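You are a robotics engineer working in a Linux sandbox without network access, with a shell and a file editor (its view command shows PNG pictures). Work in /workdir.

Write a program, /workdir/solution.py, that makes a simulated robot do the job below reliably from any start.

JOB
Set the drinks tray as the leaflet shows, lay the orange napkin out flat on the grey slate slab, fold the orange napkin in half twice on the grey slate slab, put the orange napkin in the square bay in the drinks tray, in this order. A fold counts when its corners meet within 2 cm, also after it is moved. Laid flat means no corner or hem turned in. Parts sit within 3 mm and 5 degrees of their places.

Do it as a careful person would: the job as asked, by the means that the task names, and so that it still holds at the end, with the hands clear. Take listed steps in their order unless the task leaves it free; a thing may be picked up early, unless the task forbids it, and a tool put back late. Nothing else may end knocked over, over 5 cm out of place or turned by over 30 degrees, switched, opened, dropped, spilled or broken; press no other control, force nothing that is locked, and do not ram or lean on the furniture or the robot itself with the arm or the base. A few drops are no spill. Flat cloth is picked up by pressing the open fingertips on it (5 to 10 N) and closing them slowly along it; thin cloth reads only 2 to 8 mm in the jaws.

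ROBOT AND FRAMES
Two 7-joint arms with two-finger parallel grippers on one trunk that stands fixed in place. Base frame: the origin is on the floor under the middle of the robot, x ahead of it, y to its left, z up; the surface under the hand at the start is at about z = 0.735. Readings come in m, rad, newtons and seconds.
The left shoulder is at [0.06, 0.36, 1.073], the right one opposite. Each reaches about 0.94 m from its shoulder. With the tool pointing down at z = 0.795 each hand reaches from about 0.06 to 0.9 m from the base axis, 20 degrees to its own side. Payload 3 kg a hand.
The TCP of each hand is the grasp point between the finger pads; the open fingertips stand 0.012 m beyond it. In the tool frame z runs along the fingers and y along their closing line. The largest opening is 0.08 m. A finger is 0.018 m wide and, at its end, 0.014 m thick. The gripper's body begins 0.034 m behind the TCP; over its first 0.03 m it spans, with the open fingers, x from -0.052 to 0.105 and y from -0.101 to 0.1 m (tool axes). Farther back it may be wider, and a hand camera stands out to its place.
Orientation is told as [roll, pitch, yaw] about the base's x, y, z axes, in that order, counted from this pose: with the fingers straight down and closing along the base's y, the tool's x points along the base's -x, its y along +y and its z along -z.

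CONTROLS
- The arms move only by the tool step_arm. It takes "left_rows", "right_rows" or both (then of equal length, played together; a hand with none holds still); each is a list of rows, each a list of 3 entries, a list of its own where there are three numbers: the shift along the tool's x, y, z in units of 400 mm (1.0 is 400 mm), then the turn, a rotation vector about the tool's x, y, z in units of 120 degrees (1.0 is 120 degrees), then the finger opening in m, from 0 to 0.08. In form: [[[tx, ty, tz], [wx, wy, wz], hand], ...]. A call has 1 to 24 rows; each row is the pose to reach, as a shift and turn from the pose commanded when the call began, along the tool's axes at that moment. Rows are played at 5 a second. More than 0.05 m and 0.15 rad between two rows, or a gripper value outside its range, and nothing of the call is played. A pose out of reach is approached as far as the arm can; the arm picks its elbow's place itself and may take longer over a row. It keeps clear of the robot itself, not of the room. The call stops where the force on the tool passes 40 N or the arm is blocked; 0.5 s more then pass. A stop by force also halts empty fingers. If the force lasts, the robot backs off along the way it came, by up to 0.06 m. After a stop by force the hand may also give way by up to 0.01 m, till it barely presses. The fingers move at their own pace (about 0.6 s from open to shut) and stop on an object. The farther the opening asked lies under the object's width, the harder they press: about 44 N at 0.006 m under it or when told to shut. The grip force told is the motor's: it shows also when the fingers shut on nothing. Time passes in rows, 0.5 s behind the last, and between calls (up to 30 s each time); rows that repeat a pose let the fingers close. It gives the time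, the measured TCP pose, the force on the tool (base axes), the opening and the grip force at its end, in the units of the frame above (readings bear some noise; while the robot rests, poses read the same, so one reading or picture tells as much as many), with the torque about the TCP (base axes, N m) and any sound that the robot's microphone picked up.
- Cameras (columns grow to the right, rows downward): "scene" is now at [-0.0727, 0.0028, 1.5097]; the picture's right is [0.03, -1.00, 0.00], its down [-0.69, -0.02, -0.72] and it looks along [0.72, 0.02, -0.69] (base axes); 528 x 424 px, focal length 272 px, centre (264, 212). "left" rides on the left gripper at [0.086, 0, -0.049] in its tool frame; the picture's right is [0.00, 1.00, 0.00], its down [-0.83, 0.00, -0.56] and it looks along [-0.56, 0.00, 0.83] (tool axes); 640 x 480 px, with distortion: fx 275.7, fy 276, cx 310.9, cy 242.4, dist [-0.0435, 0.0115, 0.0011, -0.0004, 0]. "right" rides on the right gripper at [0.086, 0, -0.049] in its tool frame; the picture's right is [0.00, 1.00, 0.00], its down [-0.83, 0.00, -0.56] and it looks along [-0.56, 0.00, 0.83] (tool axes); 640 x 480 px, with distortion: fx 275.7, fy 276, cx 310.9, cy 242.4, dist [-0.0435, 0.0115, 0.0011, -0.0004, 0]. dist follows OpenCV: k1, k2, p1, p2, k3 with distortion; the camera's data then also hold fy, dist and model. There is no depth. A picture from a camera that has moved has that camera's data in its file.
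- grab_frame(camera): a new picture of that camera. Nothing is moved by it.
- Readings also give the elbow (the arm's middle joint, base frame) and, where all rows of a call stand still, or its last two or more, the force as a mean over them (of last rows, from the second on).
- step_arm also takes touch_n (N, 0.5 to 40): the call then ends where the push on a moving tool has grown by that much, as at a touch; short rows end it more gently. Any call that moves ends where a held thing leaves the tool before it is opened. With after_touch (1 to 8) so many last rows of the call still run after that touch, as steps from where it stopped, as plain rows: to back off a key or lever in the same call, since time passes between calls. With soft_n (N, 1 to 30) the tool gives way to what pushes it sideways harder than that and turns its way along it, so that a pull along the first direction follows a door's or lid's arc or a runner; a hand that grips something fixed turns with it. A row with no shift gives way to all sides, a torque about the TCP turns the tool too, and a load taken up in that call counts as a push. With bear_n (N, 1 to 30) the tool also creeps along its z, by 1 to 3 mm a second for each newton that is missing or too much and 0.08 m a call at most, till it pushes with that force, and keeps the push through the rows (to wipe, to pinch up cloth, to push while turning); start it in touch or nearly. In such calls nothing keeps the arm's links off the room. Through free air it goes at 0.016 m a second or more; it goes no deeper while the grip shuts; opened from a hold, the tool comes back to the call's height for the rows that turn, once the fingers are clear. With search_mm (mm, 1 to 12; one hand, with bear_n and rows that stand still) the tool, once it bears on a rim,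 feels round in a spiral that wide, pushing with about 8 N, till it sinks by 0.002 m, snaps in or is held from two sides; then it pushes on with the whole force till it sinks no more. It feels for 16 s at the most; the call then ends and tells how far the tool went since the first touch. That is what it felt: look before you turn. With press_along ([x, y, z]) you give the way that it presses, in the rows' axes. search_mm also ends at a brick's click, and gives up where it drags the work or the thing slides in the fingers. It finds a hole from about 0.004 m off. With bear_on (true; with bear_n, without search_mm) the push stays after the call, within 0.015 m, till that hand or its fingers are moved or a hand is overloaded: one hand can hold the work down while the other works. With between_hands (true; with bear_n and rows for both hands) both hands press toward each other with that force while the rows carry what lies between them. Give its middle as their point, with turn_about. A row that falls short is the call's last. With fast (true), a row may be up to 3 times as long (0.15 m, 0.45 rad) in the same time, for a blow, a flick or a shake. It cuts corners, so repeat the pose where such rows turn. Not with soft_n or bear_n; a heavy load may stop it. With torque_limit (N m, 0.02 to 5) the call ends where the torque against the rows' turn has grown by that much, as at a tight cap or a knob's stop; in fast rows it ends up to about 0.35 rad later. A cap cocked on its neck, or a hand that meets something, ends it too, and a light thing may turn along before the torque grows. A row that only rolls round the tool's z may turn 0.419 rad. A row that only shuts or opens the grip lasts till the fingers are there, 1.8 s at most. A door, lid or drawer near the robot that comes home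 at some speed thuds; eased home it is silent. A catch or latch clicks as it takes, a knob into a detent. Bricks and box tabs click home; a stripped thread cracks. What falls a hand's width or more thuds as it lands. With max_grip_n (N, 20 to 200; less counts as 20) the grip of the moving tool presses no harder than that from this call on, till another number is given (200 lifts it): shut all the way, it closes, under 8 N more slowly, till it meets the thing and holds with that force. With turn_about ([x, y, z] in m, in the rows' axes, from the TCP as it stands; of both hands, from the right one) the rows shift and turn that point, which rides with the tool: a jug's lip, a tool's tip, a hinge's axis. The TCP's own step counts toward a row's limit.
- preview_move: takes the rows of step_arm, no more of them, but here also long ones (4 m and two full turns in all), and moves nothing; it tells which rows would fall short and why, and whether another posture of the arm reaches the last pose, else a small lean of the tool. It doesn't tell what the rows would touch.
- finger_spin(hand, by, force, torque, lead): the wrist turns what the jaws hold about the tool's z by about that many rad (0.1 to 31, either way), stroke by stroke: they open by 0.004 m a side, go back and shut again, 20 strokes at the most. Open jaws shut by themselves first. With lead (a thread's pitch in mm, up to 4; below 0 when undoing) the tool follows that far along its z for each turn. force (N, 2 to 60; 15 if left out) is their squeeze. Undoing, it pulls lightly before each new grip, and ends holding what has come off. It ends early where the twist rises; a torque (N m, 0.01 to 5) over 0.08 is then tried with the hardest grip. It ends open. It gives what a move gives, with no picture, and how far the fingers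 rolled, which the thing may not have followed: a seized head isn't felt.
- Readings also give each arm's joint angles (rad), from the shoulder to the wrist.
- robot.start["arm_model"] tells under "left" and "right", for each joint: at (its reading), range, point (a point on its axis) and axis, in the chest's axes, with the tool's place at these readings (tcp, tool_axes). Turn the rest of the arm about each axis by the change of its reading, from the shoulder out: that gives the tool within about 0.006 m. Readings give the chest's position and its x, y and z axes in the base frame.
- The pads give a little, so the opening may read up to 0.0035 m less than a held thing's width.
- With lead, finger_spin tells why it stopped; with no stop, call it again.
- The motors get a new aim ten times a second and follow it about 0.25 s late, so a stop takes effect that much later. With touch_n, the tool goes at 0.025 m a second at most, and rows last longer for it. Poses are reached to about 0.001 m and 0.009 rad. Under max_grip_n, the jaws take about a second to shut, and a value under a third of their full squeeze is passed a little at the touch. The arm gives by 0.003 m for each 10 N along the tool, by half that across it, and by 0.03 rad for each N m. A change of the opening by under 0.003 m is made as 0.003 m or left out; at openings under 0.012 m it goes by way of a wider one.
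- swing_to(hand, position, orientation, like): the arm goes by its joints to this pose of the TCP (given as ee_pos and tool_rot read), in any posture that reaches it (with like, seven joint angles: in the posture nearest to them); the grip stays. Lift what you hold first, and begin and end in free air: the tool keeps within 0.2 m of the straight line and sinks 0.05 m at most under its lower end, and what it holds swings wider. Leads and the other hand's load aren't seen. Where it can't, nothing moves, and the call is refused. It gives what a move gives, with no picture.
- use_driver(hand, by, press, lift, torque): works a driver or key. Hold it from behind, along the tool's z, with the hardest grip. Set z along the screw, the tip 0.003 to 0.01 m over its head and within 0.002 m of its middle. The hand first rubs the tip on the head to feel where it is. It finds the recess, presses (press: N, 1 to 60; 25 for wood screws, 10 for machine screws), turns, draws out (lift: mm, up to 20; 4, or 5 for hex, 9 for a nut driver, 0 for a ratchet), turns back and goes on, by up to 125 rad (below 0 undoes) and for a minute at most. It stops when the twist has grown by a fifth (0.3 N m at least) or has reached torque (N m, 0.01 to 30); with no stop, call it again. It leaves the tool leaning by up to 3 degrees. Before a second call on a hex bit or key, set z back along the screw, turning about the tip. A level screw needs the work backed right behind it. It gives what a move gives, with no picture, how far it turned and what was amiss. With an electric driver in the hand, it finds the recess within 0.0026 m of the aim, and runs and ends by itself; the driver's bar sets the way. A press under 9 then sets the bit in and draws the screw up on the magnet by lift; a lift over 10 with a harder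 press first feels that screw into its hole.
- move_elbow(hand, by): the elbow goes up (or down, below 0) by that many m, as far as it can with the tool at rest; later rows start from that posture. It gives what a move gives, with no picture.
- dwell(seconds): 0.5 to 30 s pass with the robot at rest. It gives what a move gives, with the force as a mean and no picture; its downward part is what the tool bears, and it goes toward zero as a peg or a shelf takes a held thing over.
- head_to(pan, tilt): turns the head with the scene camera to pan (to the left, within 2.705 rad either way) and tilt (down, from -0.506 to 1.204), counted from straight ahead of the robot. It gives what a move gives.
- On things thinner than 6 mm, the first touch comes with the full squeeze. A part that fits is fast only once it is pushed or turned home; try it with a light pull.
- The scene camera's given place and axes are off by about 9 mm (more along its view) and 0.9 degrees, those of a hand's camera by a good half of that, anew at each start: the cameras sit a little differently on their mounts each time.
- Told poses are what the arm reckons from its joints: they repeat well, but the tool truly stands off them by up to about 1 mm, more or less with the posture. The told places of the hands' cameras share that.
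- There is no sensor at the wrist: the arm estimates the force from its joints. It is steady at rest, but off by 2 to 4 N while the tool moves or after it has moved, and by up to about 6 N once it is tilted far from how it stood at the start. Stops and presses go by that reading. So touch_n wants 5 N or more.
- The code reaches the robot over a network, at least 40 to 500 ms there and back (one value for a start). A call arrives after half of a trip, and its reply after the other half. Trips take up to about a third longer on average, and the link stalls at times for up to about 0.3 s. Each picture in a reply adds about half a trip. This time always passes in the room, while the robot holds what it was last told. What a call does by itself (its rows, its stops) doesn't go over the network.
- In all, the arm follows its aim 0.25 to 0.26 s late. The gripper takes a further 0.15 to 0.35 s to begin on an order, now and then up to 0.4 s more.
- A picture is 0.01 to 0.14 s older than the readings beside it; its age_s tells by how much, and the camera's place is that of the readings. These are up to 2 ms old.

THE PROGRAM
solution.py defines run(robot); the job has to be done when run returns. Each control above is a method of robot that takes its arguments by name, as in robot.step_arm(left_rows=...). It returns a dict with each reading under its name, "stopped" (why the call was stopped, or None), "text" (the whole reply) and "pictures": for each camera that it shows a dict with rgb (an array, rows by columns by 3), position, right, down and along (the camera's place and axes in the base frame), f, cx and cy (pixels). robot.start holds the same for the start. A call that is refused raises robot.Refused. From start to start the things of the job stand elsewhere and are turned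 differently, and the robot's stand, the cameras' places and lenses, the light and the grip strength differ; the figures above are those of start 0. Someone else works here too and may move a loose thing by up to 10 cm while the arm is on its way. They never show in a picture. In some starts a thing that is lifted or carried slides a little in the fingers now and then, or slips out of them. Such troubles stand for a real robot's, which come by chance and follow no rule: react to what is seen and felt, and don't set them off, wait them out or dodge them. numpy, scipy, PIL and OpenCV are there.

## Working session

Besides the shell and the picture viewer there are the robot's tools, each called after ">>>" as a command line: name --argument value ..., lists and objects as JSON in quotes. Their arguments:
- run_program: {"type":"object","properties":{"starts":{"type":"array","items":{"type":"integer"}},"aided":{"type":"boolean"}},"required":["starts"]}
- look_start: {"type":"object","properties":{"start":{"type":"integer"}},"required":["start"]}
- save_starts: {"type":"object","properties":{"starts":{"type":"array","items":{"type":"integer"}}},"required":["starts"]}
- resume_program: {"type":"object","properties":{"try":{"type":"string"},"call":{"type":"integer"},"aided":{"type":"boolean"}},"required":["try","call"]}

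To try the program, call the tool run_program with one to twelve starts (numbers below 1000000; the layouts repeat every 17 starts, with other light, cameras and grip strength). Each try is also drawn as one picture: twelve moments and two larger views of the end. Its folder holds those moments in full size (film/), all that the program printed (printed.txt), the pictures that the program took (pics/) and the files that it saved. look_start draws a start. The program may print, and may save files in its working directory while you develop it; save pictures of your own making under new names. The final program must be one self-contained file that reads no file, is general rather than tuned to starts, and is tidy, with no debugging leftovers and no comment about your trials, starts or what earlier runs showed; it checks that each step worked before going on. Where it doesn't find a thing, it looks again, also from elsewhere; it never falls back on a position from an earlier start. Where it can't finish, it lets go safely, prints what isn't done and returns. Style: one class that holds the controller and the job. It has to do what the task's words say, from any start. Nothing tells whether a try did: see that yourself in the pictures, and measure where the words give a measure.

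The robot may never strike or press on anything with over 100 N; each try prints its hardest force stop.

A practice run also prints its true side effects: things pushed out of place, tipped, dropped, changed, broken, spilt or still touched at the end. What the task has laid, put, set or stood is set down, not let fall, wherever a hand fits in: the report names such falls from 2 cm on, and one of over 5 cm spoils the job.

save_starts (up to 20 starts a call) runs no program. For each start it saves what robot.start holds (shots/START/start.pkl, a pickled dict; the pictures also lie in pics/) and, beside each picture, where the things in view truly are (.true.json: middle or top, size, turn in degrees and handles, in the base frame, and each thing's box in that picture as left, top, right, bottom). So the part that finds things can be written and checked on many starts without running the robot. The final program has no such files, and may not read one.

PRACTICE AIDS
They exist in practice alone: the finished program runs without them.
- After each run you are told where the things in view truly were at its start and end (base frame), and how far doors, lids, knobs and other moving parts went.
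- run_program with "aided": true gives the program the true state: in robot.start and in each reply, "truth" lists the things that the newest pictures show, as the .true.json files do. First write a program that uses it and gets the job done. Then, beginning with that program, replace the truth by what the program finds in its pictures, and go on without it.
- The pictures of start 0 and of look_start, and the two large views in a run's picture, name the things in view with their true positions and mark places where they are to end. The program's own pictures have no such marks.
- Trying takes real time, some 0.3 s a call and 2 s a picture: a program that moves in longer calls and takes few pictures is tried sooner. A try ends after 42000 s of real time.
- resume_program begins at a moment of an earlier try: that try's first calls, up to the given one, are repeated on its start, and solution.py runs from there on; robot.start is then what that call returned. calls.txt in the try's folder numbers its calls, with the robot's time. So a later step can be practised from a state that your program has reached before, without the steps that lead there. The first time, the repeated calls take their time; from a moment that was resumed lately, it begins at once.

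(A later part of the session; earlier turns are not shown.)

```bash
cd /workdir && cat dev/p0_head.py dev/p9_fold.py
```

```text
"""Set the drinks tray, then spread the napkin on the slab, fold it twice and put it in the tray's bay."""

import contextlib
import itertools
from types import SimpleNamespace

import cv2
import numpy as np
from scipy import ndimage
from scipy.optimize import least_squares
from scipy.spatial.transform import Rotation

STEPS = ("set the drinks tray", "lay the napkin out flat", "fold the napkin twice", "put the napkin in the bay")
HANDS = ("left", "right")
SIDE = {"left": 1.0, "right": -1.0}
OTHER = {"left": "right", "right": "left"}
UP = np.array([0.0, 0.0, 1.0])
FINGERS_DOWN = np.diag([-1.0, 1.0, -1.0])
TABLE = 0.735

# Sections of a finger: z, half width, inner and outer face counted from the pad.
FINGER = ((0.012, 0.009, 0.0, 0.014), (-0.008, 0.009, 0.0, 0.016), (-0.009, 0.009, 0.005, 0.016),
          (-0.022, 0.011, 0.011, 0.026), (-0.04, 0.011, 0.009, 0.027))
# The hand as boxes (low and high corner) and drums (radius, from z, to z) in the tool frame.
HAND_BOXES = np.array([[(-19, -104, -122), (19, 104, -34)], [(-26, -65, -110), (26, 65, -58)], [(-32, 0, -157), (32, 90, -115)],
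                       [(-53, -17, -82), (-26, 17, -43)], [(72, -24, -88), (116, 24, -44)], [(26, -10, -100), (80, 10, -68)]]) / 1000
HAND_CORNERS = np.array([corner for box in HAND_BOXES for corner in itertools.product(*box.T)])
HAND_DRUMS = ((0.033, -0.11, -0.08), (0.044, -0.29, -0.107))
WRIST_BACK, WRIST_ASIDE, ARM_LENGTH = 0.207, 0.088, 0.719
REST_POSTURE = (-0.6, -0.5, 0.05, 2.7, 0.0, 1.0, -0.8)
# With the elbow out, a hand at the table's edge can point down and ahead: the postures for both.
EDGE_POSTURES = {"left": ((-1.4, 0.7, 1.3, 2.4, -1.0, 1.1, -0.8), (-1.8, 1.1, 1.3, 2.6, -2.3, 0.8, 0.0)),
                 "right": ((-0.1, 0.8, 1.0, 1.8, -0.9, 0.9, -0.3), (0.0, 0.9, 0.95, 1.95, -1.9, 0.7, 0.6))}
EYE, GAZE = np.array([0.086, 0.0, -0.049]), np.array([-0.56, 0.0, 0.83])

# The tray in its own frame: u runs from the bay to the glasses, v to the left of that.
TRAY_HALF = np.array([0.195, 0.102])
TRAY_TOP, TRAY_FLOOR = TABLE + 0.022, TABLE + 0.009
BAY_MIDDLE, BAY_HALF = np.array([-0.095, 0.0]), np.array([0.092, 0.094])
SEATS = {"decanter": [(0.036, 0.046)], "pot": [(0.036, -0.05)],
         "glass": [(u, v) for u in (0.106, 0.162) for v in (0.064, 0.0, -0.064)]}
SEAT_RADIUS = {"decanter": 0.0288, "pot": 0.0288, "glass": 0.0176}
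LEAFLET_WIDTH = 0.42

# The parts are round: (radius, height) from the foot up.
PROFILES = {kind: np.array(profile) / 1000 for kind, profile in {
    "decanter": [(26.5, 0), (28, 2.7), (28, 75), (12.9, 100), (12.2, 121), (14.3, 122.6), (14.9, 128)],
    "stopper": [(6.1, 0), (7.5, 3.2), (7.8, 15), (10, 15.2), (14.8, 18.2), (14.7, 30.7), (8.7, 37.3)],
    "pot": [(24.7, 0), (27.9, 3.2), (27.9, 46.6), (27.1, 48.2)],
    "lid": [(20.5, 0), (22.5, 5.8), (27.6, 6.1), (28.2, 10.6), (7.7, 15.6), (9, 27.5), (5.7, 31.2)],
    "glass": [(16.8, 0), (18.8, 54.2)],
    "ring": [(19, 0), (19, 16)]}.items()}
# Shapes whose outlines show within those of the parts.
INSIDES = {kind: np.array(profile) / 1000 for kind, profile in {
    "decanter": [(24.2, 6.5), (25.3, 73.5), (18.7, 84)],
    "pot": [(23.3, 48.2), (23.3, 48.4)],
    "lid": [(7.7, 15.6), (9, 27.5), (5.7, 31.2)],
    "glass": [(15.5, 11.4), (17, 53.8)]}.items()}
# What to look for round each part's axis: colour, height, inner and outer radius, weight.
MARKS = {
    "pot": [("yellow", 0.047, 0.0235, 0.028, 0.7), ("dark", 0.047, 0, 0.02, 0.5), ("dark", 0.047, 0.024, 0.028, -0.5), ("yellow", 0.047, 0.034, 0.04, -0.5)],
    "lid": [("yellow", 0.01, 0.012, 0.026, 0.8), ("green", 0.027, 0, 0.006, 0.4), ("green", 0.027, 0.012, 0.017, -0.8), ("yellow", 0.01, 0.033, 0.04, -0.8)],
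    "glass": [("green", 0.008, 0, 0.014, 0.6), ("green", 0.045, 0, 0.016, 0.6), ("green", 0.025, 0.025, 0.032, -1.0)],
    "decanter": [("wine", 0.012, 0, 0.023, 0.6), ("wine", 0.07, 0, 0.023, 0.6), ("wine", 0.04, 0.038, 0.05, -1.2)],
    "stopper": [("amber", 0.026, 0, 0.013, 1.2), ("amber", 0.026, 0.019, 0.027, -1.2)],
    "ring": [("walnut", 0.012, 0.008, 0.018, 1.2), ("walnut", 0.012, 0.024, 0.032, -1.5)]}
# What shows of each part however it lies: a colour, and the height and radius of a ball full of it.
BLOBS = {"pot": ("yellow", 0.022, 0.022), "lid": ("yellow", 0.008, 0.018), "glass": ("green", 0.027, 0.015),
         "decanter": ("wine", 0.043, 0.024), "stopper": ("amber", 0.024, 0.011)}
# The ways a fallen part may point: tilt from upright and step between headings, in degrees.
TUMBLES = ((0, 360), (22, 40), (45, 24), (68, 15), (90, 6), (112, 20), (137, 24), (179, 360))
# Freedoms of a fit are rows of a shift of the part's foot and a change of its axis.
SLIDING, FLOATING = np.eye(6)[:2], np.eye(6)[:3]
COUNTS = {"pot": 1, "lid": 1, "glass": 6, "decanter": 1, "stopper": 1, "ring": 1}
# How high over its foot the fingertips take each part, and how wide it is there.
GRIPS = {"decanter": (0.098, 0.027), "stopper": (0.0185, 0.029), "pot": (0.033, 0.056), "lid": (0.0175, 0.017), "glass": (0.035, 0.037)}
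# The part that each closure sits in, and how deep.
CLOSES = {"stopper": ("decanter", 0.015), "lid": ("pot", 0.006)}
# Where each hand looks from in a survey: x, y counted from the tray, z, yaw, pitch.
TOURS = {"left": ((0.66, 0.16, 0.98, 0.0, 0.15), (0.68, -0.01, 0.95, 0.0, 0.15), (0.74, 0.16, 0.98, -1.57, 0.1),
                  (0.73, 0.06, 0.94, -3.14, 0.45), (0.6, 0.1, 0.94, -3.14, 0.45)),
         "right": ((0.66, -0.02, 0.98, 0.0, 0.15), (0.64, -0.28, 0.98, 0.0, 0.15), (0.74, -0.18, 0.98, 1.57, 0.1),
                   (0.73, -0.04, 0.94, 3.14, 0.45), (0.59, -0.27, 0.95, 3.14, 0.45), (0.79, -0.3, 0.96, 3.14, 0.5))}
# Close looks at the empty tray, which pin down how each camera sits on its hand.
CLOSE_LOOKS = {"left": ((0.72, 0.08, 0.835, -1.4, 0.0), (0.75, 0.04, 0.835, -0.3, -0.15)),
               "right": ((0.74, -0.06, 0.835, 1.4, 0.0), (0.75, -0.02, 0.835, 0.3, -0.15))}
PITCHES, YAWS = np.radians(np.arange(-140, 141, 2.5)), np.radians(np.arange(-180, 180, 7.5))

NAPKIN = 0.26
# The strip of table top in front of the slab.
TABLE_MARGIN = 0.031
# The height of the TCP with the fingertips on flat cloth, and the leans tried for that.
ON_CLOTH, LEANS = TABLE + 0.0135, sorted(np.arange(-0.6, 0.61, 0.03), key=abs)
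# The yaws at which the hands work side by side, with their cameras on the outside.
ABREAST = {"left": -np.pi / 2, "right": np.pi / 2}
# The outward directions of the right, far, left and near hem.
HEMS = np.array([(0.0, -1.0), (1.0, 0.0), (0.0, 1.0), (-1.0, 0.0)])
# How far a hem is slid out over the table's edge, and the tilt at which a finger gets under it there.
OVERHANG, SCOOP_TILT, ARC = 0.014, 0.65, 0.0
# How far the hands lean apart when they fold, and how far from its corners they take the hem.
APART, INSET = {"left": 0.0, "right": 0.35}, 0.013


class Unfinished(Exception):
    """A step of the job could not be done."""


class Mishap(Exception):
    """A move with the napkin went otherwise than planned."""


def attitude(yaw=0.0, pitch=0.0, roll=0.0):
    """Tool axes (as columns) for angles counted from the fingers-down pose."""
    return Rotation.from_euler("xyz", [roll, pitch, yaw]).as_matrix() @ FINGERS_DOWN


def turn_between(a, b):
    return Rotation.from_matrix(a.T @ b).as_rotvec()


def turned(axes, rotvec):
    return axes @ rotation(rotvec)


def swing(a, b):
    """The shortest rotation vector that takes direction a to direction b."""
    normal = np.cross(a, b)
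    return unit(normal) * np.arctan2(length(normal), np.sum(a * b, axis=-1))[..., None]


def rotation(rotvec):
    return Rotation.from_rotvec(rotvec).as_matrix()


def length(v):
    return np.linalg.norm(v, axis=-1)


def unit(v):
    v = np.asarray(v, float)
    return v / np.maximum(length(v), 1e-12)[..., None]


def heading(angle):
    return np.stack([np.cos(angle), np.sin(angle)], axis=-1)


def bearing(v):
    return np.arctan2(v[..., 1], v[..., 0])


def across(v):
    return np.stack([-v[..., 1], v[..., 0]], axis=-1)


def wrap(angle, period=2 * np.pi):
    return (angle + period / 2) % period - period / 2


def ramp(value, low, high):
    return np.clip((value - low) / (high - low), 0.0, 1.0)


def at(xy, z):
    """Points of the plan view lifted to height z."""
    xy = np.asarray(xy, float)[..., :2]
    return np.concatenate([xy, np.broadcast_to(z, xy.shape[:-1])[..., None]], axis=-1)



    # ------------------------------------------- folding and stowing the napkin

    @staticmethod
    def tip_pose(hand, spot, height, tilt, apart=0.0, turn=0.0):
        """The pose with the fingertips here, the jaws closing fore and aft, and the fingers tilted to point ahead."""
        axes = rotation(turn * UP) @ rotation([0.0, -tilt, 0.0]) @ attitude(ABREAST[hand], -apart)
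        return at(spot, TABLE + height) - FINGER[0][0] * axes[:, 2], axes

    def folding_pose(self, hand, spot, height, turn):
        """As upright and as near to this height as the reach and the table allow."""
        for tilt in np.arange(0.0, 0.8, 0.02):
            position, axes = self.tip_pose(hand, spot, height + 0.015 * tilt, tilt, APART[hand], turn)
            position[2] = max(position[2], TABLE + 0.005 - np.min(HAND_CORNERS @ axes[2]))
            if self.spare_reach(hand, position, axes) > 0.003:
                break
        return self.within_reach(hand, position, axes)

    def slide_out(self, napkin, lane):
        """Draw the near hem out over the table's edge; gives its two corners."""
        self.draw_hem(napkin, 3, np.array([self.edge - OVERHANG, lane]))
        depths, napkin = length(napkin.sides[[0, 2]]), self.survey_napkin()
        ends = napkin.outline[np.abs(napkin.outline[:, 0] - self.edge - 0.012) < 0.004, 1]
        hems = napkin.points[[1, 2], 0] - depths
        self.note((hems, self.edge))
        if len(ends) < 4 or np.abs(hems - self.edge + OVERHANG).max() > 0.012:
            raise Mishap("the napkin's hem does not lie along the table's edge")
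        hems = (hems + self.edge - OVERHANG) / 2
        return {"right": np.array([hems[0], ends.min()]), "left": np.array([hems[1], ends.max()])}

    def scoop(self, lanes, apart):
        """Raise a finger of each hand under the overhanging hem and close the other one on it, which takes all layers."""
        def pose(hand, back, height, opening=0.08, aside=0.0):
            spot = self.edge - back + opening / 2 * np.cos(SCOOP_TILT), lanes[hand] + SIDE[hand] * aside
            return self.tip_pose(hand, spot, height + opening / 2 * np.sin(SCOOP_TILT), SCOOP_TILT, apart[hand])

        self.make_room_for(next(iter(lanes)))
        for hand in lanes:
            position, axes = pose(hand, 0.05, 0.13, aside=0.05)
            upright = position + 0.06 * UP, attitude(ABREAST[hand])
            if not self.swing_arm(hand, *upright, EDGE_POSTURES[hand][0]):
                self.travel(hand, *upright)
                self.swing_arm(hand, *upright, EDGE_POSTURES[hand][0])
            self.swing_arm(hand, position, axes, EDGE_POSTURES[hand][1])
            self.move(hand, *pose(hand, 0.04, 0.06, aside=0.05), 0.08)
        low = -0.006 - 1.3 * OVERHANG
        for stops, step in ((((0.04, 0.04), (0.04, low - 0.003)), 0.02),
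                            (((0.002, low - 0.003), (0.002, low - 0.003), (0.002, low + 0.01), (0.002 + ARC, low + 0.01 + ARC), (0.002 + ARC, 0.002), (0.002, 0.003)), 0.006)):
            self.together({hand: [pose(hand, *stop) for stop in stops] for hand in lanes}, step)
            for hand in lanes:
                self.check_arrival(hand, pose(hand, *stops[-1])[0])
        self.play({hand: [(*pose(hand, 0.002, 0.004, w), max(w - 0.004, 0.0)) for w in np.linspace(0.08, 0.0, 21)] for hand in lanes}, max_grip_n=20)
        self.play({hand: [(*pose(hand, 0.002, 0.004, 0.0), 0.0)] for hand in lanes})
        self.pinching |= set(lanes)
        self.rel('shut')
        self.check_pinches()

    def take_hem(self, napkin, lane, insets, apart):
        """Get the near hem into the hands, each so far in from the corner named for it; gives the corners and the hands' lanes."""
        depth = length(napkin.sides[0])
        for _ in range(3):
            try:
                corners = self.slide_out(napkin, lane)
                lanes = {hand: corners[side][1] - SIDE[side] * inset for hand, (side, inset) in insets.items()}
                self.scoop(lanes, apart)
                return corners, lanes
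            except Mishap as mishap:
                self.note(mishap)
                self.release(insets)
                self.draw_hem(self.survey_napkin(), 1, np.array([self.slab[0, 0] + 0.015 + depth, lane]))
                napkin = self.survey_napkin()
                if abs(length(napkin.sides[[0, 2]]) - depth).max() > 0.012:
                    break
        raise Mishap("the hands do not get hold of the napkin's hem")

    def far_corner(self, hand, point):
        """The corner near this point where the far hem of the lying half meets its side."""
        napkin = self.see_napkin(self.look(hand), TABLE + 0.004)
        ahead, out = ((napkin.outline - point) * (1, SIDE[hand])).T if napkin else np.zeros((2, 0))
        side = out[(np.abs(ahead + 0.04) < 0.018) & (np.abs(out) < 0.045)]
        end = ahead[(np.abs(out - np.median(side) + 0.035) < 0.025) & (np.abs(ahead) < 0.045)] if len(side) else []
        if len(end) < 5:
            raise Mishap("the napkin has not followed the hands")
        return point + (np.median(end), SIDE[hand] * np.median(side))

    def fold(self, napkin):
        """Take the near corners over to the far ones."""
        lane = self.stage[1] + (length(napkin.sides[3]) - NAPKIN) / 2
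        corners, lanes = self.take_hem(napkin, lane, {hand: (hand, INSET) for hand in HANDS}, APART)
        spare = {hand: self.edge - corners[hand][0] + 0.006 for hand in HANDS}

        def go(spots, stops, step, turn=0.0):
            routes = {hand: [self.folding_pose(hand, spot + ahead * heading(turn), height, turn) for ahead, height in stops]
                      for hand, spot in spots.items()}
            self.together(routes, step)
            self.check_pinches()
            for hand in self.pinching:
                self.check_arrival(hand, routes[hand][-1][0])

        far, shift = self.slab[0, 0] + 0.006 + NAPKIN / 2, self.stage[1] - NAPKIN / 2 - corners["right"][1]
        spots = {hand: np.array([far - NAPKIN + spare[hand], lanes[hand] + shift]) for hand in HANDS}
        go(spots, ((0.055, 0.025), (0.0, 0.025), (0.04, 0.075), (0.113, 0.105)), 0.012)
        goals = {hand: self.far_corner(hand, np.array([far, corners[hand][1] + shift])) for hand in HANDS}
        self.rel('apex', [])
        line = unit(goals["left"] - goals["right"])
        spots = {hand: goals[hand] - SIDE[hand] * (INSET - 0.004) * line + spare[hand] * across(line) for hand in HANDS}
        go(spots, ((0.0, 0.009),), 0.008, bearing(-across(line)))
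        self.rel('down')
        self.play({hand: [(*self.pose(hand), 0.02)] * 3 for hand in HANDS})
        self.pinching.clear()
        go(spots, ((0.02, 0.01), (0.04, 0.011), (0.03, 0.06)), 0.008, bearing(-across(line)))
        return self.check_folded(self.survey_napkin(), NAPKIN / 2 * round(2 * length(napkin.sides[3]) / NAPKIN))

    def check_folded(self, napkin, width):
        """A layer that sticks out or is turned in shows in the outline's size or shape."""
        excess = length(napkin.sides) - [NAPKIN / 2, width] * 2
        frame = napkin.points.astype(np.float32)
        bulge = max(abs(cv2.pointPolygonTest(frame, point.tolist(), True)) for point in napkin.outline)
        self.note((excess, bulge))
        if excess.max() > 0.017 or excess.min() < -0.02 or bulge > 0.016:
            raise Mishap("the napkin's corners do not meet")
        return napkin

    def turn_napkin(self, napkin, turn, goal):
        """Press on the folded napkin's middle, turn it, and slide it to lie square at the goal."""
        place = np.array([goal[0], self.stage[1]])
        for _ in range(4):
            middle, askew = napkin.points.mean(axis=0), bearing(across(napkin.sides[3] - napkin.sides[1]) + napkin.sides[0] - napkin.sides[2])
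            if not turn and abs(askew) < 0.15 and length(middle - goal) < 0.02:
                return napkin
            self.drag(middle, place, askew + np.pi / 2 * (length(napkin.sides[0]) > 0.2), turn - askew, 0.08)
            napkin, place, turn = self.survey_napkin(), goal, 0.0
        raise Mishap("the napkin does not follow the fingers")

    def stow(self, napkin):
        """Take the folded napkin by its four hems, near the corners, and lay it in the bay."""
        bay = self.on_tray(BAY_MIDDLE)
        hand, turn = "left" if bay[1] > self.tray[1] else "right", wrap(self.tray[2] + np.pi / 2, np.pi)
        lane = min(self.stage[1], self.shoulder[hand][1] + 0.655)
        napkin = self.turn_napkin(napkin, np.pi, np.array([self.slab[0, 0] + 0.09, lane]))
        corners, lanes = self.take_hem(napkin, lane, {hand: ("right", 0.045)}, {hand: 0.0})
        lane = lanes[hand]
        middle = bay + (lane - (corners["left"][1] + corners["right"][1]) / 2) * across(heading(turn))

        def over_bay(ahead, height, tilt=SCOOP_TILT):
            return self.within_reach(hand, *self.tip_pose(hand, middle + ahead * heading(turn), height, tilt, 0.0, turn))

        for route, step in (([self.tip_pose(hand, (self.edge + 0.06, lane), 0.14, SCOOP_TILT)], 0.012),
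                            ([self.tip_pose(hand, (self.edge + 0.07, middle[1]), 0.15, SCOOP_TILT), over_bay(0.05, 0.155), over_bay(0.075, 0.14)], 0.02),
                            ([over_bay(0.04, 0.112), over_bay(-0.005, 0.075), over_bay(-0.046, 0.027, 0.5)], 0.01)):
            self.through(hand, route, step=step)
            self.rel('stow', ['scene', hand])
            self.check_pinches()
            self.check_arrival(hand, route[-1][0])
        self.fingers(hand, [0.02] * 3)
        self.pinching.clear()
        self.through(hand, [over_bay(-0.086, 0.067, 0.5)], step=0.008)
        napkin = self.see_round(hand, bay)
        if not napkin or not self.in_bay(self.check_folded(napkin, NAPKIN / 2).outline, -0.004).all():
            raise Mishap("the napkin does not lie within the bay")

    # ------------------------------------------------------------------ the job

    def serve_napkin(self):
        """Spread, fold and stow the napkin, beginning anew if a step spoils it."""
        self.find_slab(self.view_from_above(np.array([0.69, self.tray[1] + 0.37])))
        for _ in range(5):
            try:
                self.steps_done = 1
                napkin = self.spread_napkin()
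                self.steps_done = 2
                napkin = self.turn_napkin(self.fold(napkin), np.pi / 2, np.array([self.slab[0, 0] + 0.15, self.stage[1] - NAPKIN / 4]))
                napkin = self.fold(napkin)
                self.steps_done = 3
                self.stow(napkin)
                return
            except Mishap as mishap:
                self.note(mishap)
                self.put_down()
        raise Unfinished("the napkin does not stay folded")

    def free_hands(self):
        """Lower what the hands hold till it touches, let go of it and bring them clear."""
        if self.pinching:
            self.put_down()
        for hand in HANDS:
            if self.held[hand]:
                part = self.carried(hand)
                for spot in self.halfway_spots(part, 0.04)[:1]:
                    self.bring(hand, self.pose(hand)[0] + spot - part.foot + 0.04 * UP, self.pose(hand)[1])
                self.move(hand, at(self.pose(hand)[0], TABLE), step=0.005, touch_n=6)
                self.let_go(hand, self.carried(hand))
        for hand in sorted(HANDS, key=lambda hand: -self.pose(hand)[0][0]):
            self.park(hand)

    def run(self):
        try:
            self.set_tray()
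            self.serve_napkin()
        except (Unfinished, self.robot.Refused) as trouble:
            print(f"Not done: {', '.join(STEPS[self.steps_done:])} ({trouble})")
        finally:
            with contextlib.suppress(self.robot.Refused):
                self.free_hands()
```

```bash
cd /workdir && cat dev/p7_clothvision.py dev/p8_cloth.py
```

```text
    # -------------------------------------------------------- seeing the napkin

    def find_slab(self, view):
        """The slab's low and high corner: the grey patch, with the napkin on it, left of the tray."""
        places = self.grid((0.45, self.tray[1]), (1.0, self.tray[1] + 0.7), 0.002)
        colours, seen = self.plan_view(view, at(places, TABLE))
        red, yellow, light = self.tones(view, colours)
        grey = seen & (red > -0.25) & (red + yellow < 0.08) & (light < -0.2)
        grey = self.largest(ndimage.binary_opening(grey, np.ones((5, 5))))
        self.slab = np.array([[places[grey][:, k][order].item() for k, order in enumerate(ends)]
                              for ends in np.argsort(places[grey], axis=0)[[40, -40]]])
        tray_end = self.on_tray(TRAY_HALF * np.array([(1, 1), (1, -1), (-1, 1), (-1, -1)]))[:, 1].max()
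        self.stage = np.array([self.slab[:, 0].mean(), (max(tray_end + 0.02, self.slab[0, 1]) + self.slab[1, 1]) / 2])
        beside = self.grid((self.slab[0, 0], self.slab[1, 1] + 0.028), self.slab[1] + (0.05, 0.2), 0.015).reshape(-1, 2)
        self.heap = np.concatenate([at(beside, TABLE + 0.01), at(beside, TABLE + 0.03), at(beside + (0, 0.07), TABLE + 0.05)])

    @property
    def edge(self):
        """How far ahead the table begins."""
        return self.slab[0, 0] - TABLE_MARGIN

    @staticmethod
    def largest(mask):
        labels, count = ndimage.label(mask)
        return labels == 1 + np.bincount(labels.ravel(), minlength=2)[1:].argmax()

    def in_bay(self, points, margin=0.0):
        return np.all(np.abs(self.in_tray(points) - BAY_MIDDLE) < BAY_HALF - margin, axis=-1)

    def see_napkin(self, view, height=TABLE + 0.002, area=None):
        """The napkin's outline, anticlockwise in steps of 2 mm."""
        low, high = self.slab + [[0.003 - TABLE_MARGIN, -0.14], [0.06, 0.1]] if area is None else area
        places = self.grid(low, high, 0.001)
        colours, seen = self.plan_view(view, at(places, height))
        red, yellow, light = self.tones(view, colours)
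        plain = np.all((places > self.slab[0] + 0.005) & (places < self.slab[1] - 0.005), axis=-1)
        plain &= np.any(np.abs(self.in_tray(places)) > TRAY_HALF + [0.03, 0.015], axis=-1)
        plain |= self.in_bay(places, 0.005)
        orange = np.where(plain, red > 0.25, ((red > 0.56) | (red > yellow + 0.24)) & (light > -0.55))
        mask = ndimage.binary_fill_holes(self.largest(ndimage.binary_opening(orange & seen, np.ones((3, 3)))))
        if mask.sum() < 3000:
            return None
        contour = max(cv2.findContours(mask.T.astype(np.uint8), cv2.RETR_EXTERNAL, cv2.CHAIN_APPROX_NONE)[0], key=len)[::-1, 0]
        contour = low + 0.001 * ndimage.gaussian_filter1d(contour.astype(float), 1.5, axis=0, mode="wrap")
        run = np.append(0.0, np.cumsum(length(np.diff(contour, axis=0))))
        outline = np.column_stack([np.interp(np.arange(0, run[-1], 0.002), run, values) for values in contour.T])
        napkin = SimpleNamespace(outline=outline, share=1e-6 * mask.sum() / NAPKIN ** 2, centre=places[mask].mean(axis=0),
                                 corners=self.outline_corners(outline), points=self.quadrilateral(outline))
        napkin.sides = np.roll(napkin.points, -1, axis=0) - napkin.points
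        napkin.whole = np.array([self.is_whole(outline, self.corner_near(napkin, point)) for point in napkin.points])
        return napkin

    @staticmethod
    def straight_run(points):
        """Direction and length of the straight stretch with which a piece of outline begins."""
        for count in range(8, len(points)):
            way = unit(points[count] - points[2])
            if np.abs((points[2:count] - points[2]) @ across(way)).max() > 0.0015 + 0.00004 * count:
                break
        return unit(points[min(count - 1, 20)] - points[2]), 0.002 * (count - 1)

    def outline_corners(self, outline):
        """The outline's sharp points, each with the two edges that leave it."""
        turn = wrap(bearing(np.roll(outline, -10, axis=0) - outline) - bearing(outline - np.roll(outline, 10, axis=0)))
        corners = []
        for index in np.flatnonzero((turn == ndimage.maximum_filter1d(turn, 15, mode="wrap")) & (turn > 0.7)):
            piece = outline.take(index + np.arange(-10, 11), axis=0, mode="wrap")
            index += np.argmax(piece[5:-5] @ across(piece[0] - piece[-1])) - 5
            around = np.roll(outline, -index, axis=0)
            ways, runs = zip(self.straight_run(around), self.straight_run(np.roll(around[::-1], 1, axis=0)))
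            corners.append(SimpleNamespace(index=index, point=around[0], ways=np.array(ways), runs=np.array(runs)))
        return corners

    def corner_near(self, napkin, point, reach=0.015):
        return min((c for c in napkin.corners if length(c.point - point) < reach), key=lambda c: length(c.point - point), default=None)

    @staticmethod
    def quadrilateral(outline):
        """The four points of an outline that enclose the most, anticlockwise from the near right one."""
        diagonals = heading(np.radians(cv2.minAreaRect(outline.astype(np.float32))[2] + np.arange(45, 360, 90)))
        points = outline[np.argmax(outline @ diagonals.T, axis=0)]
        for k in list(range(4)) * 2:
            points[k] = outline[np.argmax(outline @ across(points[k - 1] - points[k - 3]))]
        return np.roll(points, -points.sum(axis=1).argmin(), axis=0)

    @staticmethod
    def is_whole(outline, corner):
        """Whether two straight hems run right up to this point and meet there squarely."""
        if corner is None:
            return False
        around = np.roll(outline, -corner.index, axis=0)
        starts, ways = around[[9, -9]], unit(around[[24, -24]] - around[[9, -9]])
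        return abs(ways[0] @ ways[1]) < 0.26 and np.abs(np.sum((corner.point - starts) * across(ways), axis=1)).max() < 0.008

    @staticmethod
    def depth_in(napkin, point):
        return cv2.pointPolygonTest(napkin.outline.astype(np.float32), point.tolist(), True)
    # ------------------------------------------------------ handling the napkin

    def reaching(self, hand, position, yaw):
        """The pose at this place that leans away from the shoulder no more than the reach calls for."""
        about = np.cross(unit(at(position - self.shoulder[hand], 0.0)), UP)
        axes = rotation(np.arange(0, 1.1, 0.01)[:, None] * about) @ attitude(yaw)
        return position, axes[np.argmax(np.minimum(self.spare_reach(hand, position, axes), 0.008))]

    def on_cloth(self, spot):
        return at(spot, ON_CLOTH + (TRAY_FLOOR - TABLE) * self.in_bay(spot))

    def footing(self, hand, spot, yaws, opening=0.044, height=0.0):
        """Tool axes that set both fingertips on this spot with room round the hand, or None."""
        yaws = [yaw for yaw in yaws if abs(wrap(yaw - self.easy_yaw(hand, at(spot, TABLE)))) < 2.7]
        if not yaws or (not height and spot[0] < self.edge + 0.005):
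            return None
        axes = Rotation.from_euler("yz", list(itertools.product(LEANS, yaws))).as_matrix() @ FINGERS_DOWN
        positions = np.tile(self.on_cloth(spot) + height * UP, (len(axes), 1))
        fits = np.minimum(self.spare_reach(hand, positions + 0.02 * UP, axes), self.clearance(hand, positions, axes, opening, self.obstacles())) > 0.007
        return axes[fits.argmax()] if fits.any() else None

    def either_way(self, hand, spot, yaw):
        easy = self.easy_yaw(hand, at(spot, TABLE))
        return sorted((yaw, yaw + np.pi), key=lambda angle: abs(wrap(angle - easy)))

    def check_arrival(self, hand, position):
        if length(self.pose(hand)[0] - position) > 0.012:
            raise Mishap(f"the {hand} hand did not get to its place")

    @staticmethod
    def check_room(hand, axes):
        if axes is None:
            raise Mishap(f"the {hand} hand has no room at the napkin")

    def hover(self, hand, spot, axes, opening=0.044, height=0.08):
        self.check_room(hand, axes)
        self.travel(hand, at(spot, TABLE + height), axes, opening)
        self.check_arrival(hand, at(spot, TABLE + height))

    def touch_down(self, hand, spot, axes):
        self.move(hand, self.on_cloth(spot) + 0.016 * UP, axes, step=0.012)
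        self.move(hand, self.on_cloth(spot) - 0.0135 * UP, axes, step=0.005, touch_n=6)
        self.check_arrival(hand, self.on_cloth(spot))

    def pinch(self, hand, spot, axes):
        """Press the open fingertips on the cloth and close them slowly along it."""
        self.check_room(hand, axes)
        self.touch_down(hand, spot, axes)
        for _ in range(3):
            openings = [min(self.width(hand), 0.08), *np.arange(min(self.width(hand), 0.08), 0.004, -0.005), 0.0, 0.0]
            if not self.fingers(hand, openings, bear_n=7, press_along=(-UP @ axes).tolist(), max_grip_n=20):
                break
        self.fingers(hand, [0.0])
        self.pinching.add(hand)
        self.check_pinches()

    def check_pinches(self):
        for hand in self.pinching:
            if self.width(hand) < 0.0008:
                raise Mishap(f"the napkin is not in the {hand} hand")

    def carry(self, routes, step=0.02):
        """Take the napkin through stops of (spot, height over the table, yaw), as many for each hand, easing in and out."""
        stops = {hand: np.array([(*self.pose(hand)[0], self.yaw_of(hand))] + [(*spot, TABLE + height, yaw) for spot, height, yaw in route])
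                 for hand, route in routes.items()}
        run = np.append(0.0, np.cumsum(np.max([length(np.diff(stop, axis=0) * (1, 1, 1, 0.2)) for stop in stops.values()], axis=0)))
        count = np.arange(1, int(run[-1] / step) + 5)
        speeds = np.minimum(np.minimum(count, count[::-1]), 4)
        rows = {hand: np.column_stack([np.interp(run[-1] * np.cumsum(speeds) / speeds.sum(), run, values) for values in stop.T])
                for hand, stop in stops.items()}
        self.together({hand: [self.reaching(hand, row[:3], row[3]) for row in rows[hand]] for hand in rows})
        self.check_pinches()
        for hand, stop in stops.items():
            self.check_arrival(hand, stop[-1, :3])

    def lay(self, ends, way, drop, run_up, step=0.02):
        """Bring the hanging napkin in on a gentle slope, so that its lower end trails, and lay it down up to the given stops."""
        routes = {hand: [(spot - (drop + run_up) * way, drop + 0.03, yaw), (spot - (drop - 0.025) * way, drop - 0.025, yaw), (spot, height, yaw)]
                  for hand, (spot, height, yaw) in ends.items()}
        self.carry({hand: route[:1] for hand, route in routes.items()})
        self.carry({hand: route[1:] for hand, route in routes.items()}, step)

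    def yaw_of(self, hand):
        return self.lean_and_twist(hand, *self.pose(hand))[1]

    def release(self, hands):
        self.play({hand: [(self.pose(hand)[0] + lift * UP, self.pose(hand)[1], 0.04) for lift in (0, 0, 0, 0, 0.01, 0.025, 0.04, 0.06)]
                   for hand in hands})
        self.pinching -= set(hands)

    def put_down(self):
        """Lower whatever the hands still have of the napkin over the slab, and let go of it."""
        for hand in [hand for hand in HANDS if hand not in self.pinching or self.width(hand) < 0.0008]:
            self.release([hand])
            if hand == "right" or self.pinching - {hand}:
                self.park(hand)
        if self.pinching:
            spots = {hand: np.maximum(self.pose(hand)[0][:2], (self.edge + 0.06, -np.inf)) for hand in self.pinching}
            height = max(TABLE + 0.04, *(self.pose(hand)[0][2] for hand in spots))
            if len(spots) == 1 and height > TABLE + 0.06 and all(spot[1] > self.slab[0, 1] - 0.05 or spot[0] < self.edge + 0.11 for spot in spots.values()):
                spots = {hand: self.stage if hand == "left" else self.right_place() for hand in spots}
            self.together({hand: [self.reaching(hand, at(spot, z), self.yaw_of(hand)) for z in (height, TABLE + 0.035)]
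                           for hand, spot in spots.items()}, step=0.02)
            self.release(spots)

    def drag(self, start, end, yaw, turn=0.0, opening=0.07):
        """Press the left fingertips on the napkin, and slide and turn it."""
        easy = self.easy_yaw("left", at(start, TABLE))
        yaw = easy - turn / 2 + wrap(yaw - easy + turn / 2, np.pi)
        shares = np.linspace(0, 1, 2 + int(abs(turn) / 0.8))
        spots = start + shares[:, None] * (end - start)
        for first in self.either_way("left", start, yaw) if abs(turn) < 0.8 else [yaw]:
            route = [self.footing("left", spot, [first + share * turn], opening) for spot, share in zip(spots, shares)]
            if all(axes is not None for axes in route):
                break
        else:
            raise Mishap("the left hand has no room to slide the napkin")
        self.hover("left", start, route[0], opening)
        self.touch_down("left", start, route[0])
        self.through("left", list(zip(at(spots, self.pose("left")[0][2]), route)), step=0.008, bear_n=4, press_along=(-UP @ route[0]).tolist())
        self.move("left", self.pose("left")[0] + 0.05 * UP, step=0.015)

    def view_from_above(self, spot):
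        self.make_room_for("left")
        axes = attitude(0.0, 0.39)
        self.travel("left", *self.within_reach("left", at(spot, TABLE + 0.33) - axes @ EYE, axes), 0.08)
        return self.look("left")

    def survey_napkin(self):
        for shift in ((-0.03, 0.0), (-0.06, -0.12), (-0.06, 0.1)):
            napkin = self.see_napkin(self.view_from_above(self.stage + shift))
            if napkin:
                return napkin
        raise Mishap("the napkin is not on the slab")

    def find_napkin(self):
        """The napkin on the slab, brought back there if it lies in the bay or before the tray."""
        with contextlib.suppress(Mishap):
            return self.survey_napkin()
        front = np.array([self.edge + 0.08, self.tray[1]])
        for middle in (self.on_tray(BAY_MIDDLE), front + (0, 0.1), front - (0, 0.12)):
            hand = "left" if middle[1] > -0.05 else "right"
            napkin = self.see_round(hand, middle)
            grips = [(spot, self.footing(hand, spot, YAWS[::6], 0.06))
                     for spot in (napkin.centre, *(napkin.centre + napkin.points) / 2)] if napkin else []
            for spot, axes in [grip for grip in grips if grip[1] is not None][:1]:
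                self.hover(hand, spot, axes, 0.06)
                self.pinch(hand, spot, axes)
                self.carry({hand: [(stop, 0.38, self.yaw_of(hand)) for stop in (spot, (front[0], spot[1]), self.right_place())]})
                self.put_down()
                return self.survey_napkin()
        raise Unfinished("the napkin is nowhere within reach")

    def see_round(self, hand, middle):
        """What there is of the napkin round a place in the bay or beside the slab."""
        self.make_room_for(hand)
        axes = attitude(0.0, 0.2)
        self.travel(hand, *self.within_reach(hand, at(middle - (0.06, 0.0), TABLE + 0.26) - axes @ EYE, axes), 0.08)
        area = np.maximum(middle - 0.15, (self.edge + 0.004, -np.inf)), middle + 0.15
        return self.see_napkin(self.look(hand), self.on_cloth(middle)[2] - 0.008, area)

    def corner_below(self, hand, point, reach):
        """The napkin's corner at this point, as the hand hovering over it sees it now."""
        napkin = self.see_napkin(self.look(hand))
        corner = napkin and self.corner_near(napkin, point, reach)
        if not corner:
            raise Mishap("the napkin no longer lies where it was seen")
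        return corner

    # ----------------------------------------------------- spreading the napkin

    def right_place(self):
        """Where the right hand holds the napkin's near right corner."""
        return np.array([self.slab[0, 0] + 0.08, self.stage[1] - 0.125])

    def corner_grip(self, hand, point, side, inset=0.0):
        """Where and how to take a corner so that a hem, at best that towards the other hand, stands uncreased between the pads."""
        top = -SIDE[hand] * across(side)
        for (along, inward), turn in itertools.product(((top, side), (side, top)), (0.0, 0.3, -0.3)):
            spot = point + 0.013 * along + inset * inward
            axes = self.footing(hand, spot, [bearing(along) + turn])
            if axes is not None:
                break
        return spot, axes

    def pinch_corner(self, hand, point, side, reach=0.03):
        for inset in (0.003, 0.006, 0.012):
            self.hover(hand, *self.corner_grip(hand, point, side))
            point = self.corner_below(hand, point, reach).point
            with contextlib.suppress(Mishap):
                return self.pinch(hand, *self.corner_grip(hand, point, side, inset))
            self.release([hand])
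            self.check_pinches()
        raise Mishap(f"the {hand} hand does not get hold of the napkin's corner")

    def hem_grips(self, napkin):
        """Grips some way along the edges that leave the corners, the best first."""
        grips = []
        for corner, k in itertools.product(napkin.corners, (0, 1)):
            run = np.clip(corner.runs[k] - 0.025, 0.025, 0.065)
            index = corner.index + (1 - 2 * k) * int(run / 0.002)
            before, point, after = napkin.outline.take([index - 6, index, index + 6], axis=0, mode="wrap")
            inward = across(unit(after - before))
            spot = point + 0.017 * inward
            axes = self.footing("left", spot, self.either_way("left", spot, bearing(after - before)))
            merit = (min(corner.runs[k], 0.13) + min(corner.runs[1 - k], 0.05)) * (1 + self.is_whole(napkin.outline, corner))
            if axes is not None:
                grips.append((merit, spot, axes))
        return [grip[1:] for grip in sorted(grips, key=lambda grip: -grip[0])]

    def trail(self):
        """Let the napkin hang from the left hand and lay it down so that its lowest corner lies before the right hand."""
        goal = bend = self.right_place() - (0.035, 0.03)
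        for _ in range(3):
            end = bend + (0.05, 0.27)
            self.make_room_for("left")
            self.carry({"left": [((self.pose("left")[0][:2] + self.stage) / 2, 0.3, self.yaw_of("left")), (bend + (0.02, 0.1), 0.39, 0.0),
                                 (bend - (0, 0.25), 0.37, 0.0)]}, 0.035)
            self.carry({"left": [(bend, 0.24, 0.0), (end, 0.05, -0.4)]})
            self.travel("right", at(goal - (0, 0.03), TABLE + 0.19), attitude(ABREAST["right"]), 0.08)
            napkin = self.see_napkin(self.look("right"))
            tip = max(napkin.corners if napkin else [], key=lambda corner: length(corner.point - end), default=None)
            if not tip or length(tip.point - end) < 0.22:
                break
            if self.corner_grip("right", tip.point, tip.ways[0])[1] is not None:
                return tip
            bend = goal + np.clip(bend - tip.point, -0.03, (0.03, 0.0))
        raise Mishap("no corner of the napkin came within the right hand's reach")

    def hang(self, spot, angle, most, yaws):
        """Lift the napkin with both hands, the right one over the spot, and part them till it is taut."""
        spots = {hand: self.pose(hand)[0][:2] for hand in HANDS}
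        span = min(length(spots["left"] - spots["right"]), most)
        ends = {"left": spot + span * heading(angle), "right": spot}
        self.carry({hand: [(spots[hand], 0.14, self.yaw_of(hand)), (ends[hand], 0.29, yaws[hand])] for hand in HANDS})
        self.move("left", at(spot + (most + 0.002) * heading(angle), TABLE + 0.29), step=0.004, touch_n=6)
        self.check_pinches()
        return length(self.pose("left")[0] - self.pose("right")[0]) - 0.004

    def open_out(self, napkin, attempt):
        """Get two neighbouring corners of the napkin into the hands, however it lies."""
        grips = self.hem_grips(napkin) or [(napkin.centre, self.footing("left", napkin.centre, YAWS[::6]))]
        spot, axes = grips[attempt % len(grips)]
        self.hover("left", spot, axes)
        self.pinch("left", spot, axes)
        tip = self.trail()
        self.pinch_corner("right", tip.point, tip.ways[0])
        place, yaws = self.right_place(), {"left": self.yaw_of("left"), "right": ABREAST["right"]}
        span = self.hang(place + (-0.07, 0.04), 1.0, 0.34, yaws)
        slant = min(np.clip(np.arccos(min(NAPKIN / (span + 0.035), 1.0)), 0.4, 0.75) + 0.2,
                    np.arcsin(min((self.slab[1, 1] - 0.065 - place[1]) / span, 1.0)))
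        self.lay({"left": (place + span * heading(slant), 0.03, yaws["left"]), "right": (place, 0.035, yaws["right"])},
                 heading(slant + 0.15 - np.pi / 2), 0.19, 0.06)
        self.release(["left"])
        axes = attitude(ABREAST["left"], 0.39)
        self.travel("left", at(self.stage + (-0.07, 0.12), TABLE + 0.3) - axes @ EYE, axes, 0.08)
        napkin = self.see_napkin(self.look("left"))
        corners = [corner for corner in napkin.corners if length(corner.point - place) > 0.14] if napkin else []
        if not corners:
            raise Mishap("no second corner of the napkin came to light")
        corner = max(corners, key=lambda corner: corner.point @ heading(slant + 1.75))
        apart = place - corner.point
        self.carry({"right": [(corner.point + max(length(apart), 0.23) * unit(apart), 0.03, bearing(-apart))]})
        self.pinch_corner("left", corner.point, corner.ways[1], 0.05)

    def take_near_corners(self, napkin):
        along = unit(napkin.sides[3])
        self.hover("left", napkin.points[3] - 0.1 * along, attitude(ABREAST["left"]), height=0.16)
        self.pinch_corner("right", napkin.points[0], across(along))
        self.pinch_corner("left", napkin.points[3], across(along), 0.04)

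    def lay_out(self):
        """Hang the napkin from two corners and lay it down with those over the table's edge, where they fall open."""
        span = self.hang(self.stage - (0.06, 0.117), np.pi / 2, NAPKIN - 0.022, ABREAST)
        shoulder = self.shoulder["right"]
        middle = self.stage[1] - 0.025 * ramp(self.stage[1] - shoulder[1], 0.7, 0.745)
        lanes = {hand: middle + SIDE[hand] * span / 2 for hand in HANDS}
        far = shoulder[0] + np.sqrt(0.925 ** 2 - (lanes["right"] - shoulder[1]) ** 2)
        near = np.clip(far - 0.3, self.edge - 0.055, self.edge - 0.045)
        self.lay({hand: (np.array([near, lanes[hand]]), 0.012, ABREAST[hand]) for hand in HANDS}, HEMS[3], 0.255, min(far - near - 0.255, 0.1))
        self.release(HANDS)

    def draw_hem(self, napkin, k, goal):
        """Slide the napkin by one hem till that lies square with its middle at the goal."""
        side = unit(napkin.sides[k])
        starts = np.linspace(napkin.points[k] + napkin.sides[k] / 2 + 0.035 * across(side), napkin.centre, 8)
        start = max(starts, key=lambda point: min(0.012, *(self.depth_in(napkin, point + off * side) for off in (-0.04, 0.04))))
        turn = np.clip(wrap(bearing(across(HEMS[k])) - bearing(side)), -0.5, 0.5)
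        self.drag(start, goal - 0.035 * HEMS[k] + start - starts[0], bearing(across(side)), turn)

    def lies_flat(self, napkin):
        on_slab = np.all((napkin.points > self.slab[0]) & (napkin.points < self.slab[1]))
        return on_slab and napkin.whole.all() and napkin.share > 0.985 and length(napkin.sides).min() > NAPKIN - 0.012

    def spread_napkin(self):
        """Open the napkin, lay it down and draw it smooth, as often as it takes to see it lie flat."""
        goals = self.stage - (0.015, 0) + NAPKIN / 2 * HEMS
        drawn = smoothed = laid = failed = 0
        for _ in range(self.ROUNDS):
            try:
                napkin = self.find_napkin()
                if self.lies_flat(napkin):
                    return napkin
                near_hem = napkin.whole[[0, 3]].all() and abs(length(napkin.sides[3]) - NAPKIN + 0.005) < 0.02
                if napkin.outline[:, 0].min() < self.slab[0, 0] + 0.005 and napkin.share > 0.35 and not drawn:
                    drawn += 1
                    self.draw_hem(napkin, 1, goals[1])
                elif napkin.whole.all() and napkin.share > 0.7 + 0.07 * smoothed and smoothed < 4:
                    smoothed += 1
                    k = np.sum((goals - napkin.points - napkin.sides / 2) * HEMS, axis=1).argmax()
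                    self.draw_hem(napkin, k, goals[k] + 0.008 * HEMS[k])
                elif (near_hem or napkin.share > 0.92) and laid < 2:
                    laid += 1
                    if self.corner_grip("right", napkin.points[0] + (0.01, 0), across(unit(napkin.sides[3])))[1] is None:
                        self.draw_hem(napkin, 3, goals[3] + 0.02 * HEMS[3])
                        continue
                    drawn = smoothed = 0
                    self.take_near_corners(napkin)
                    self.lay_out()
                else:
                    drawn = smoothed = laid = 0
                    self.open_out(napkin, failed // 2)
                    self.lay_out()
                failed = 0
            except Mishap as mishap:
                self.note(mishap)
                failed += 1
                self.put_down()
        raise Unfinished("the napkin does not lie flat")
```

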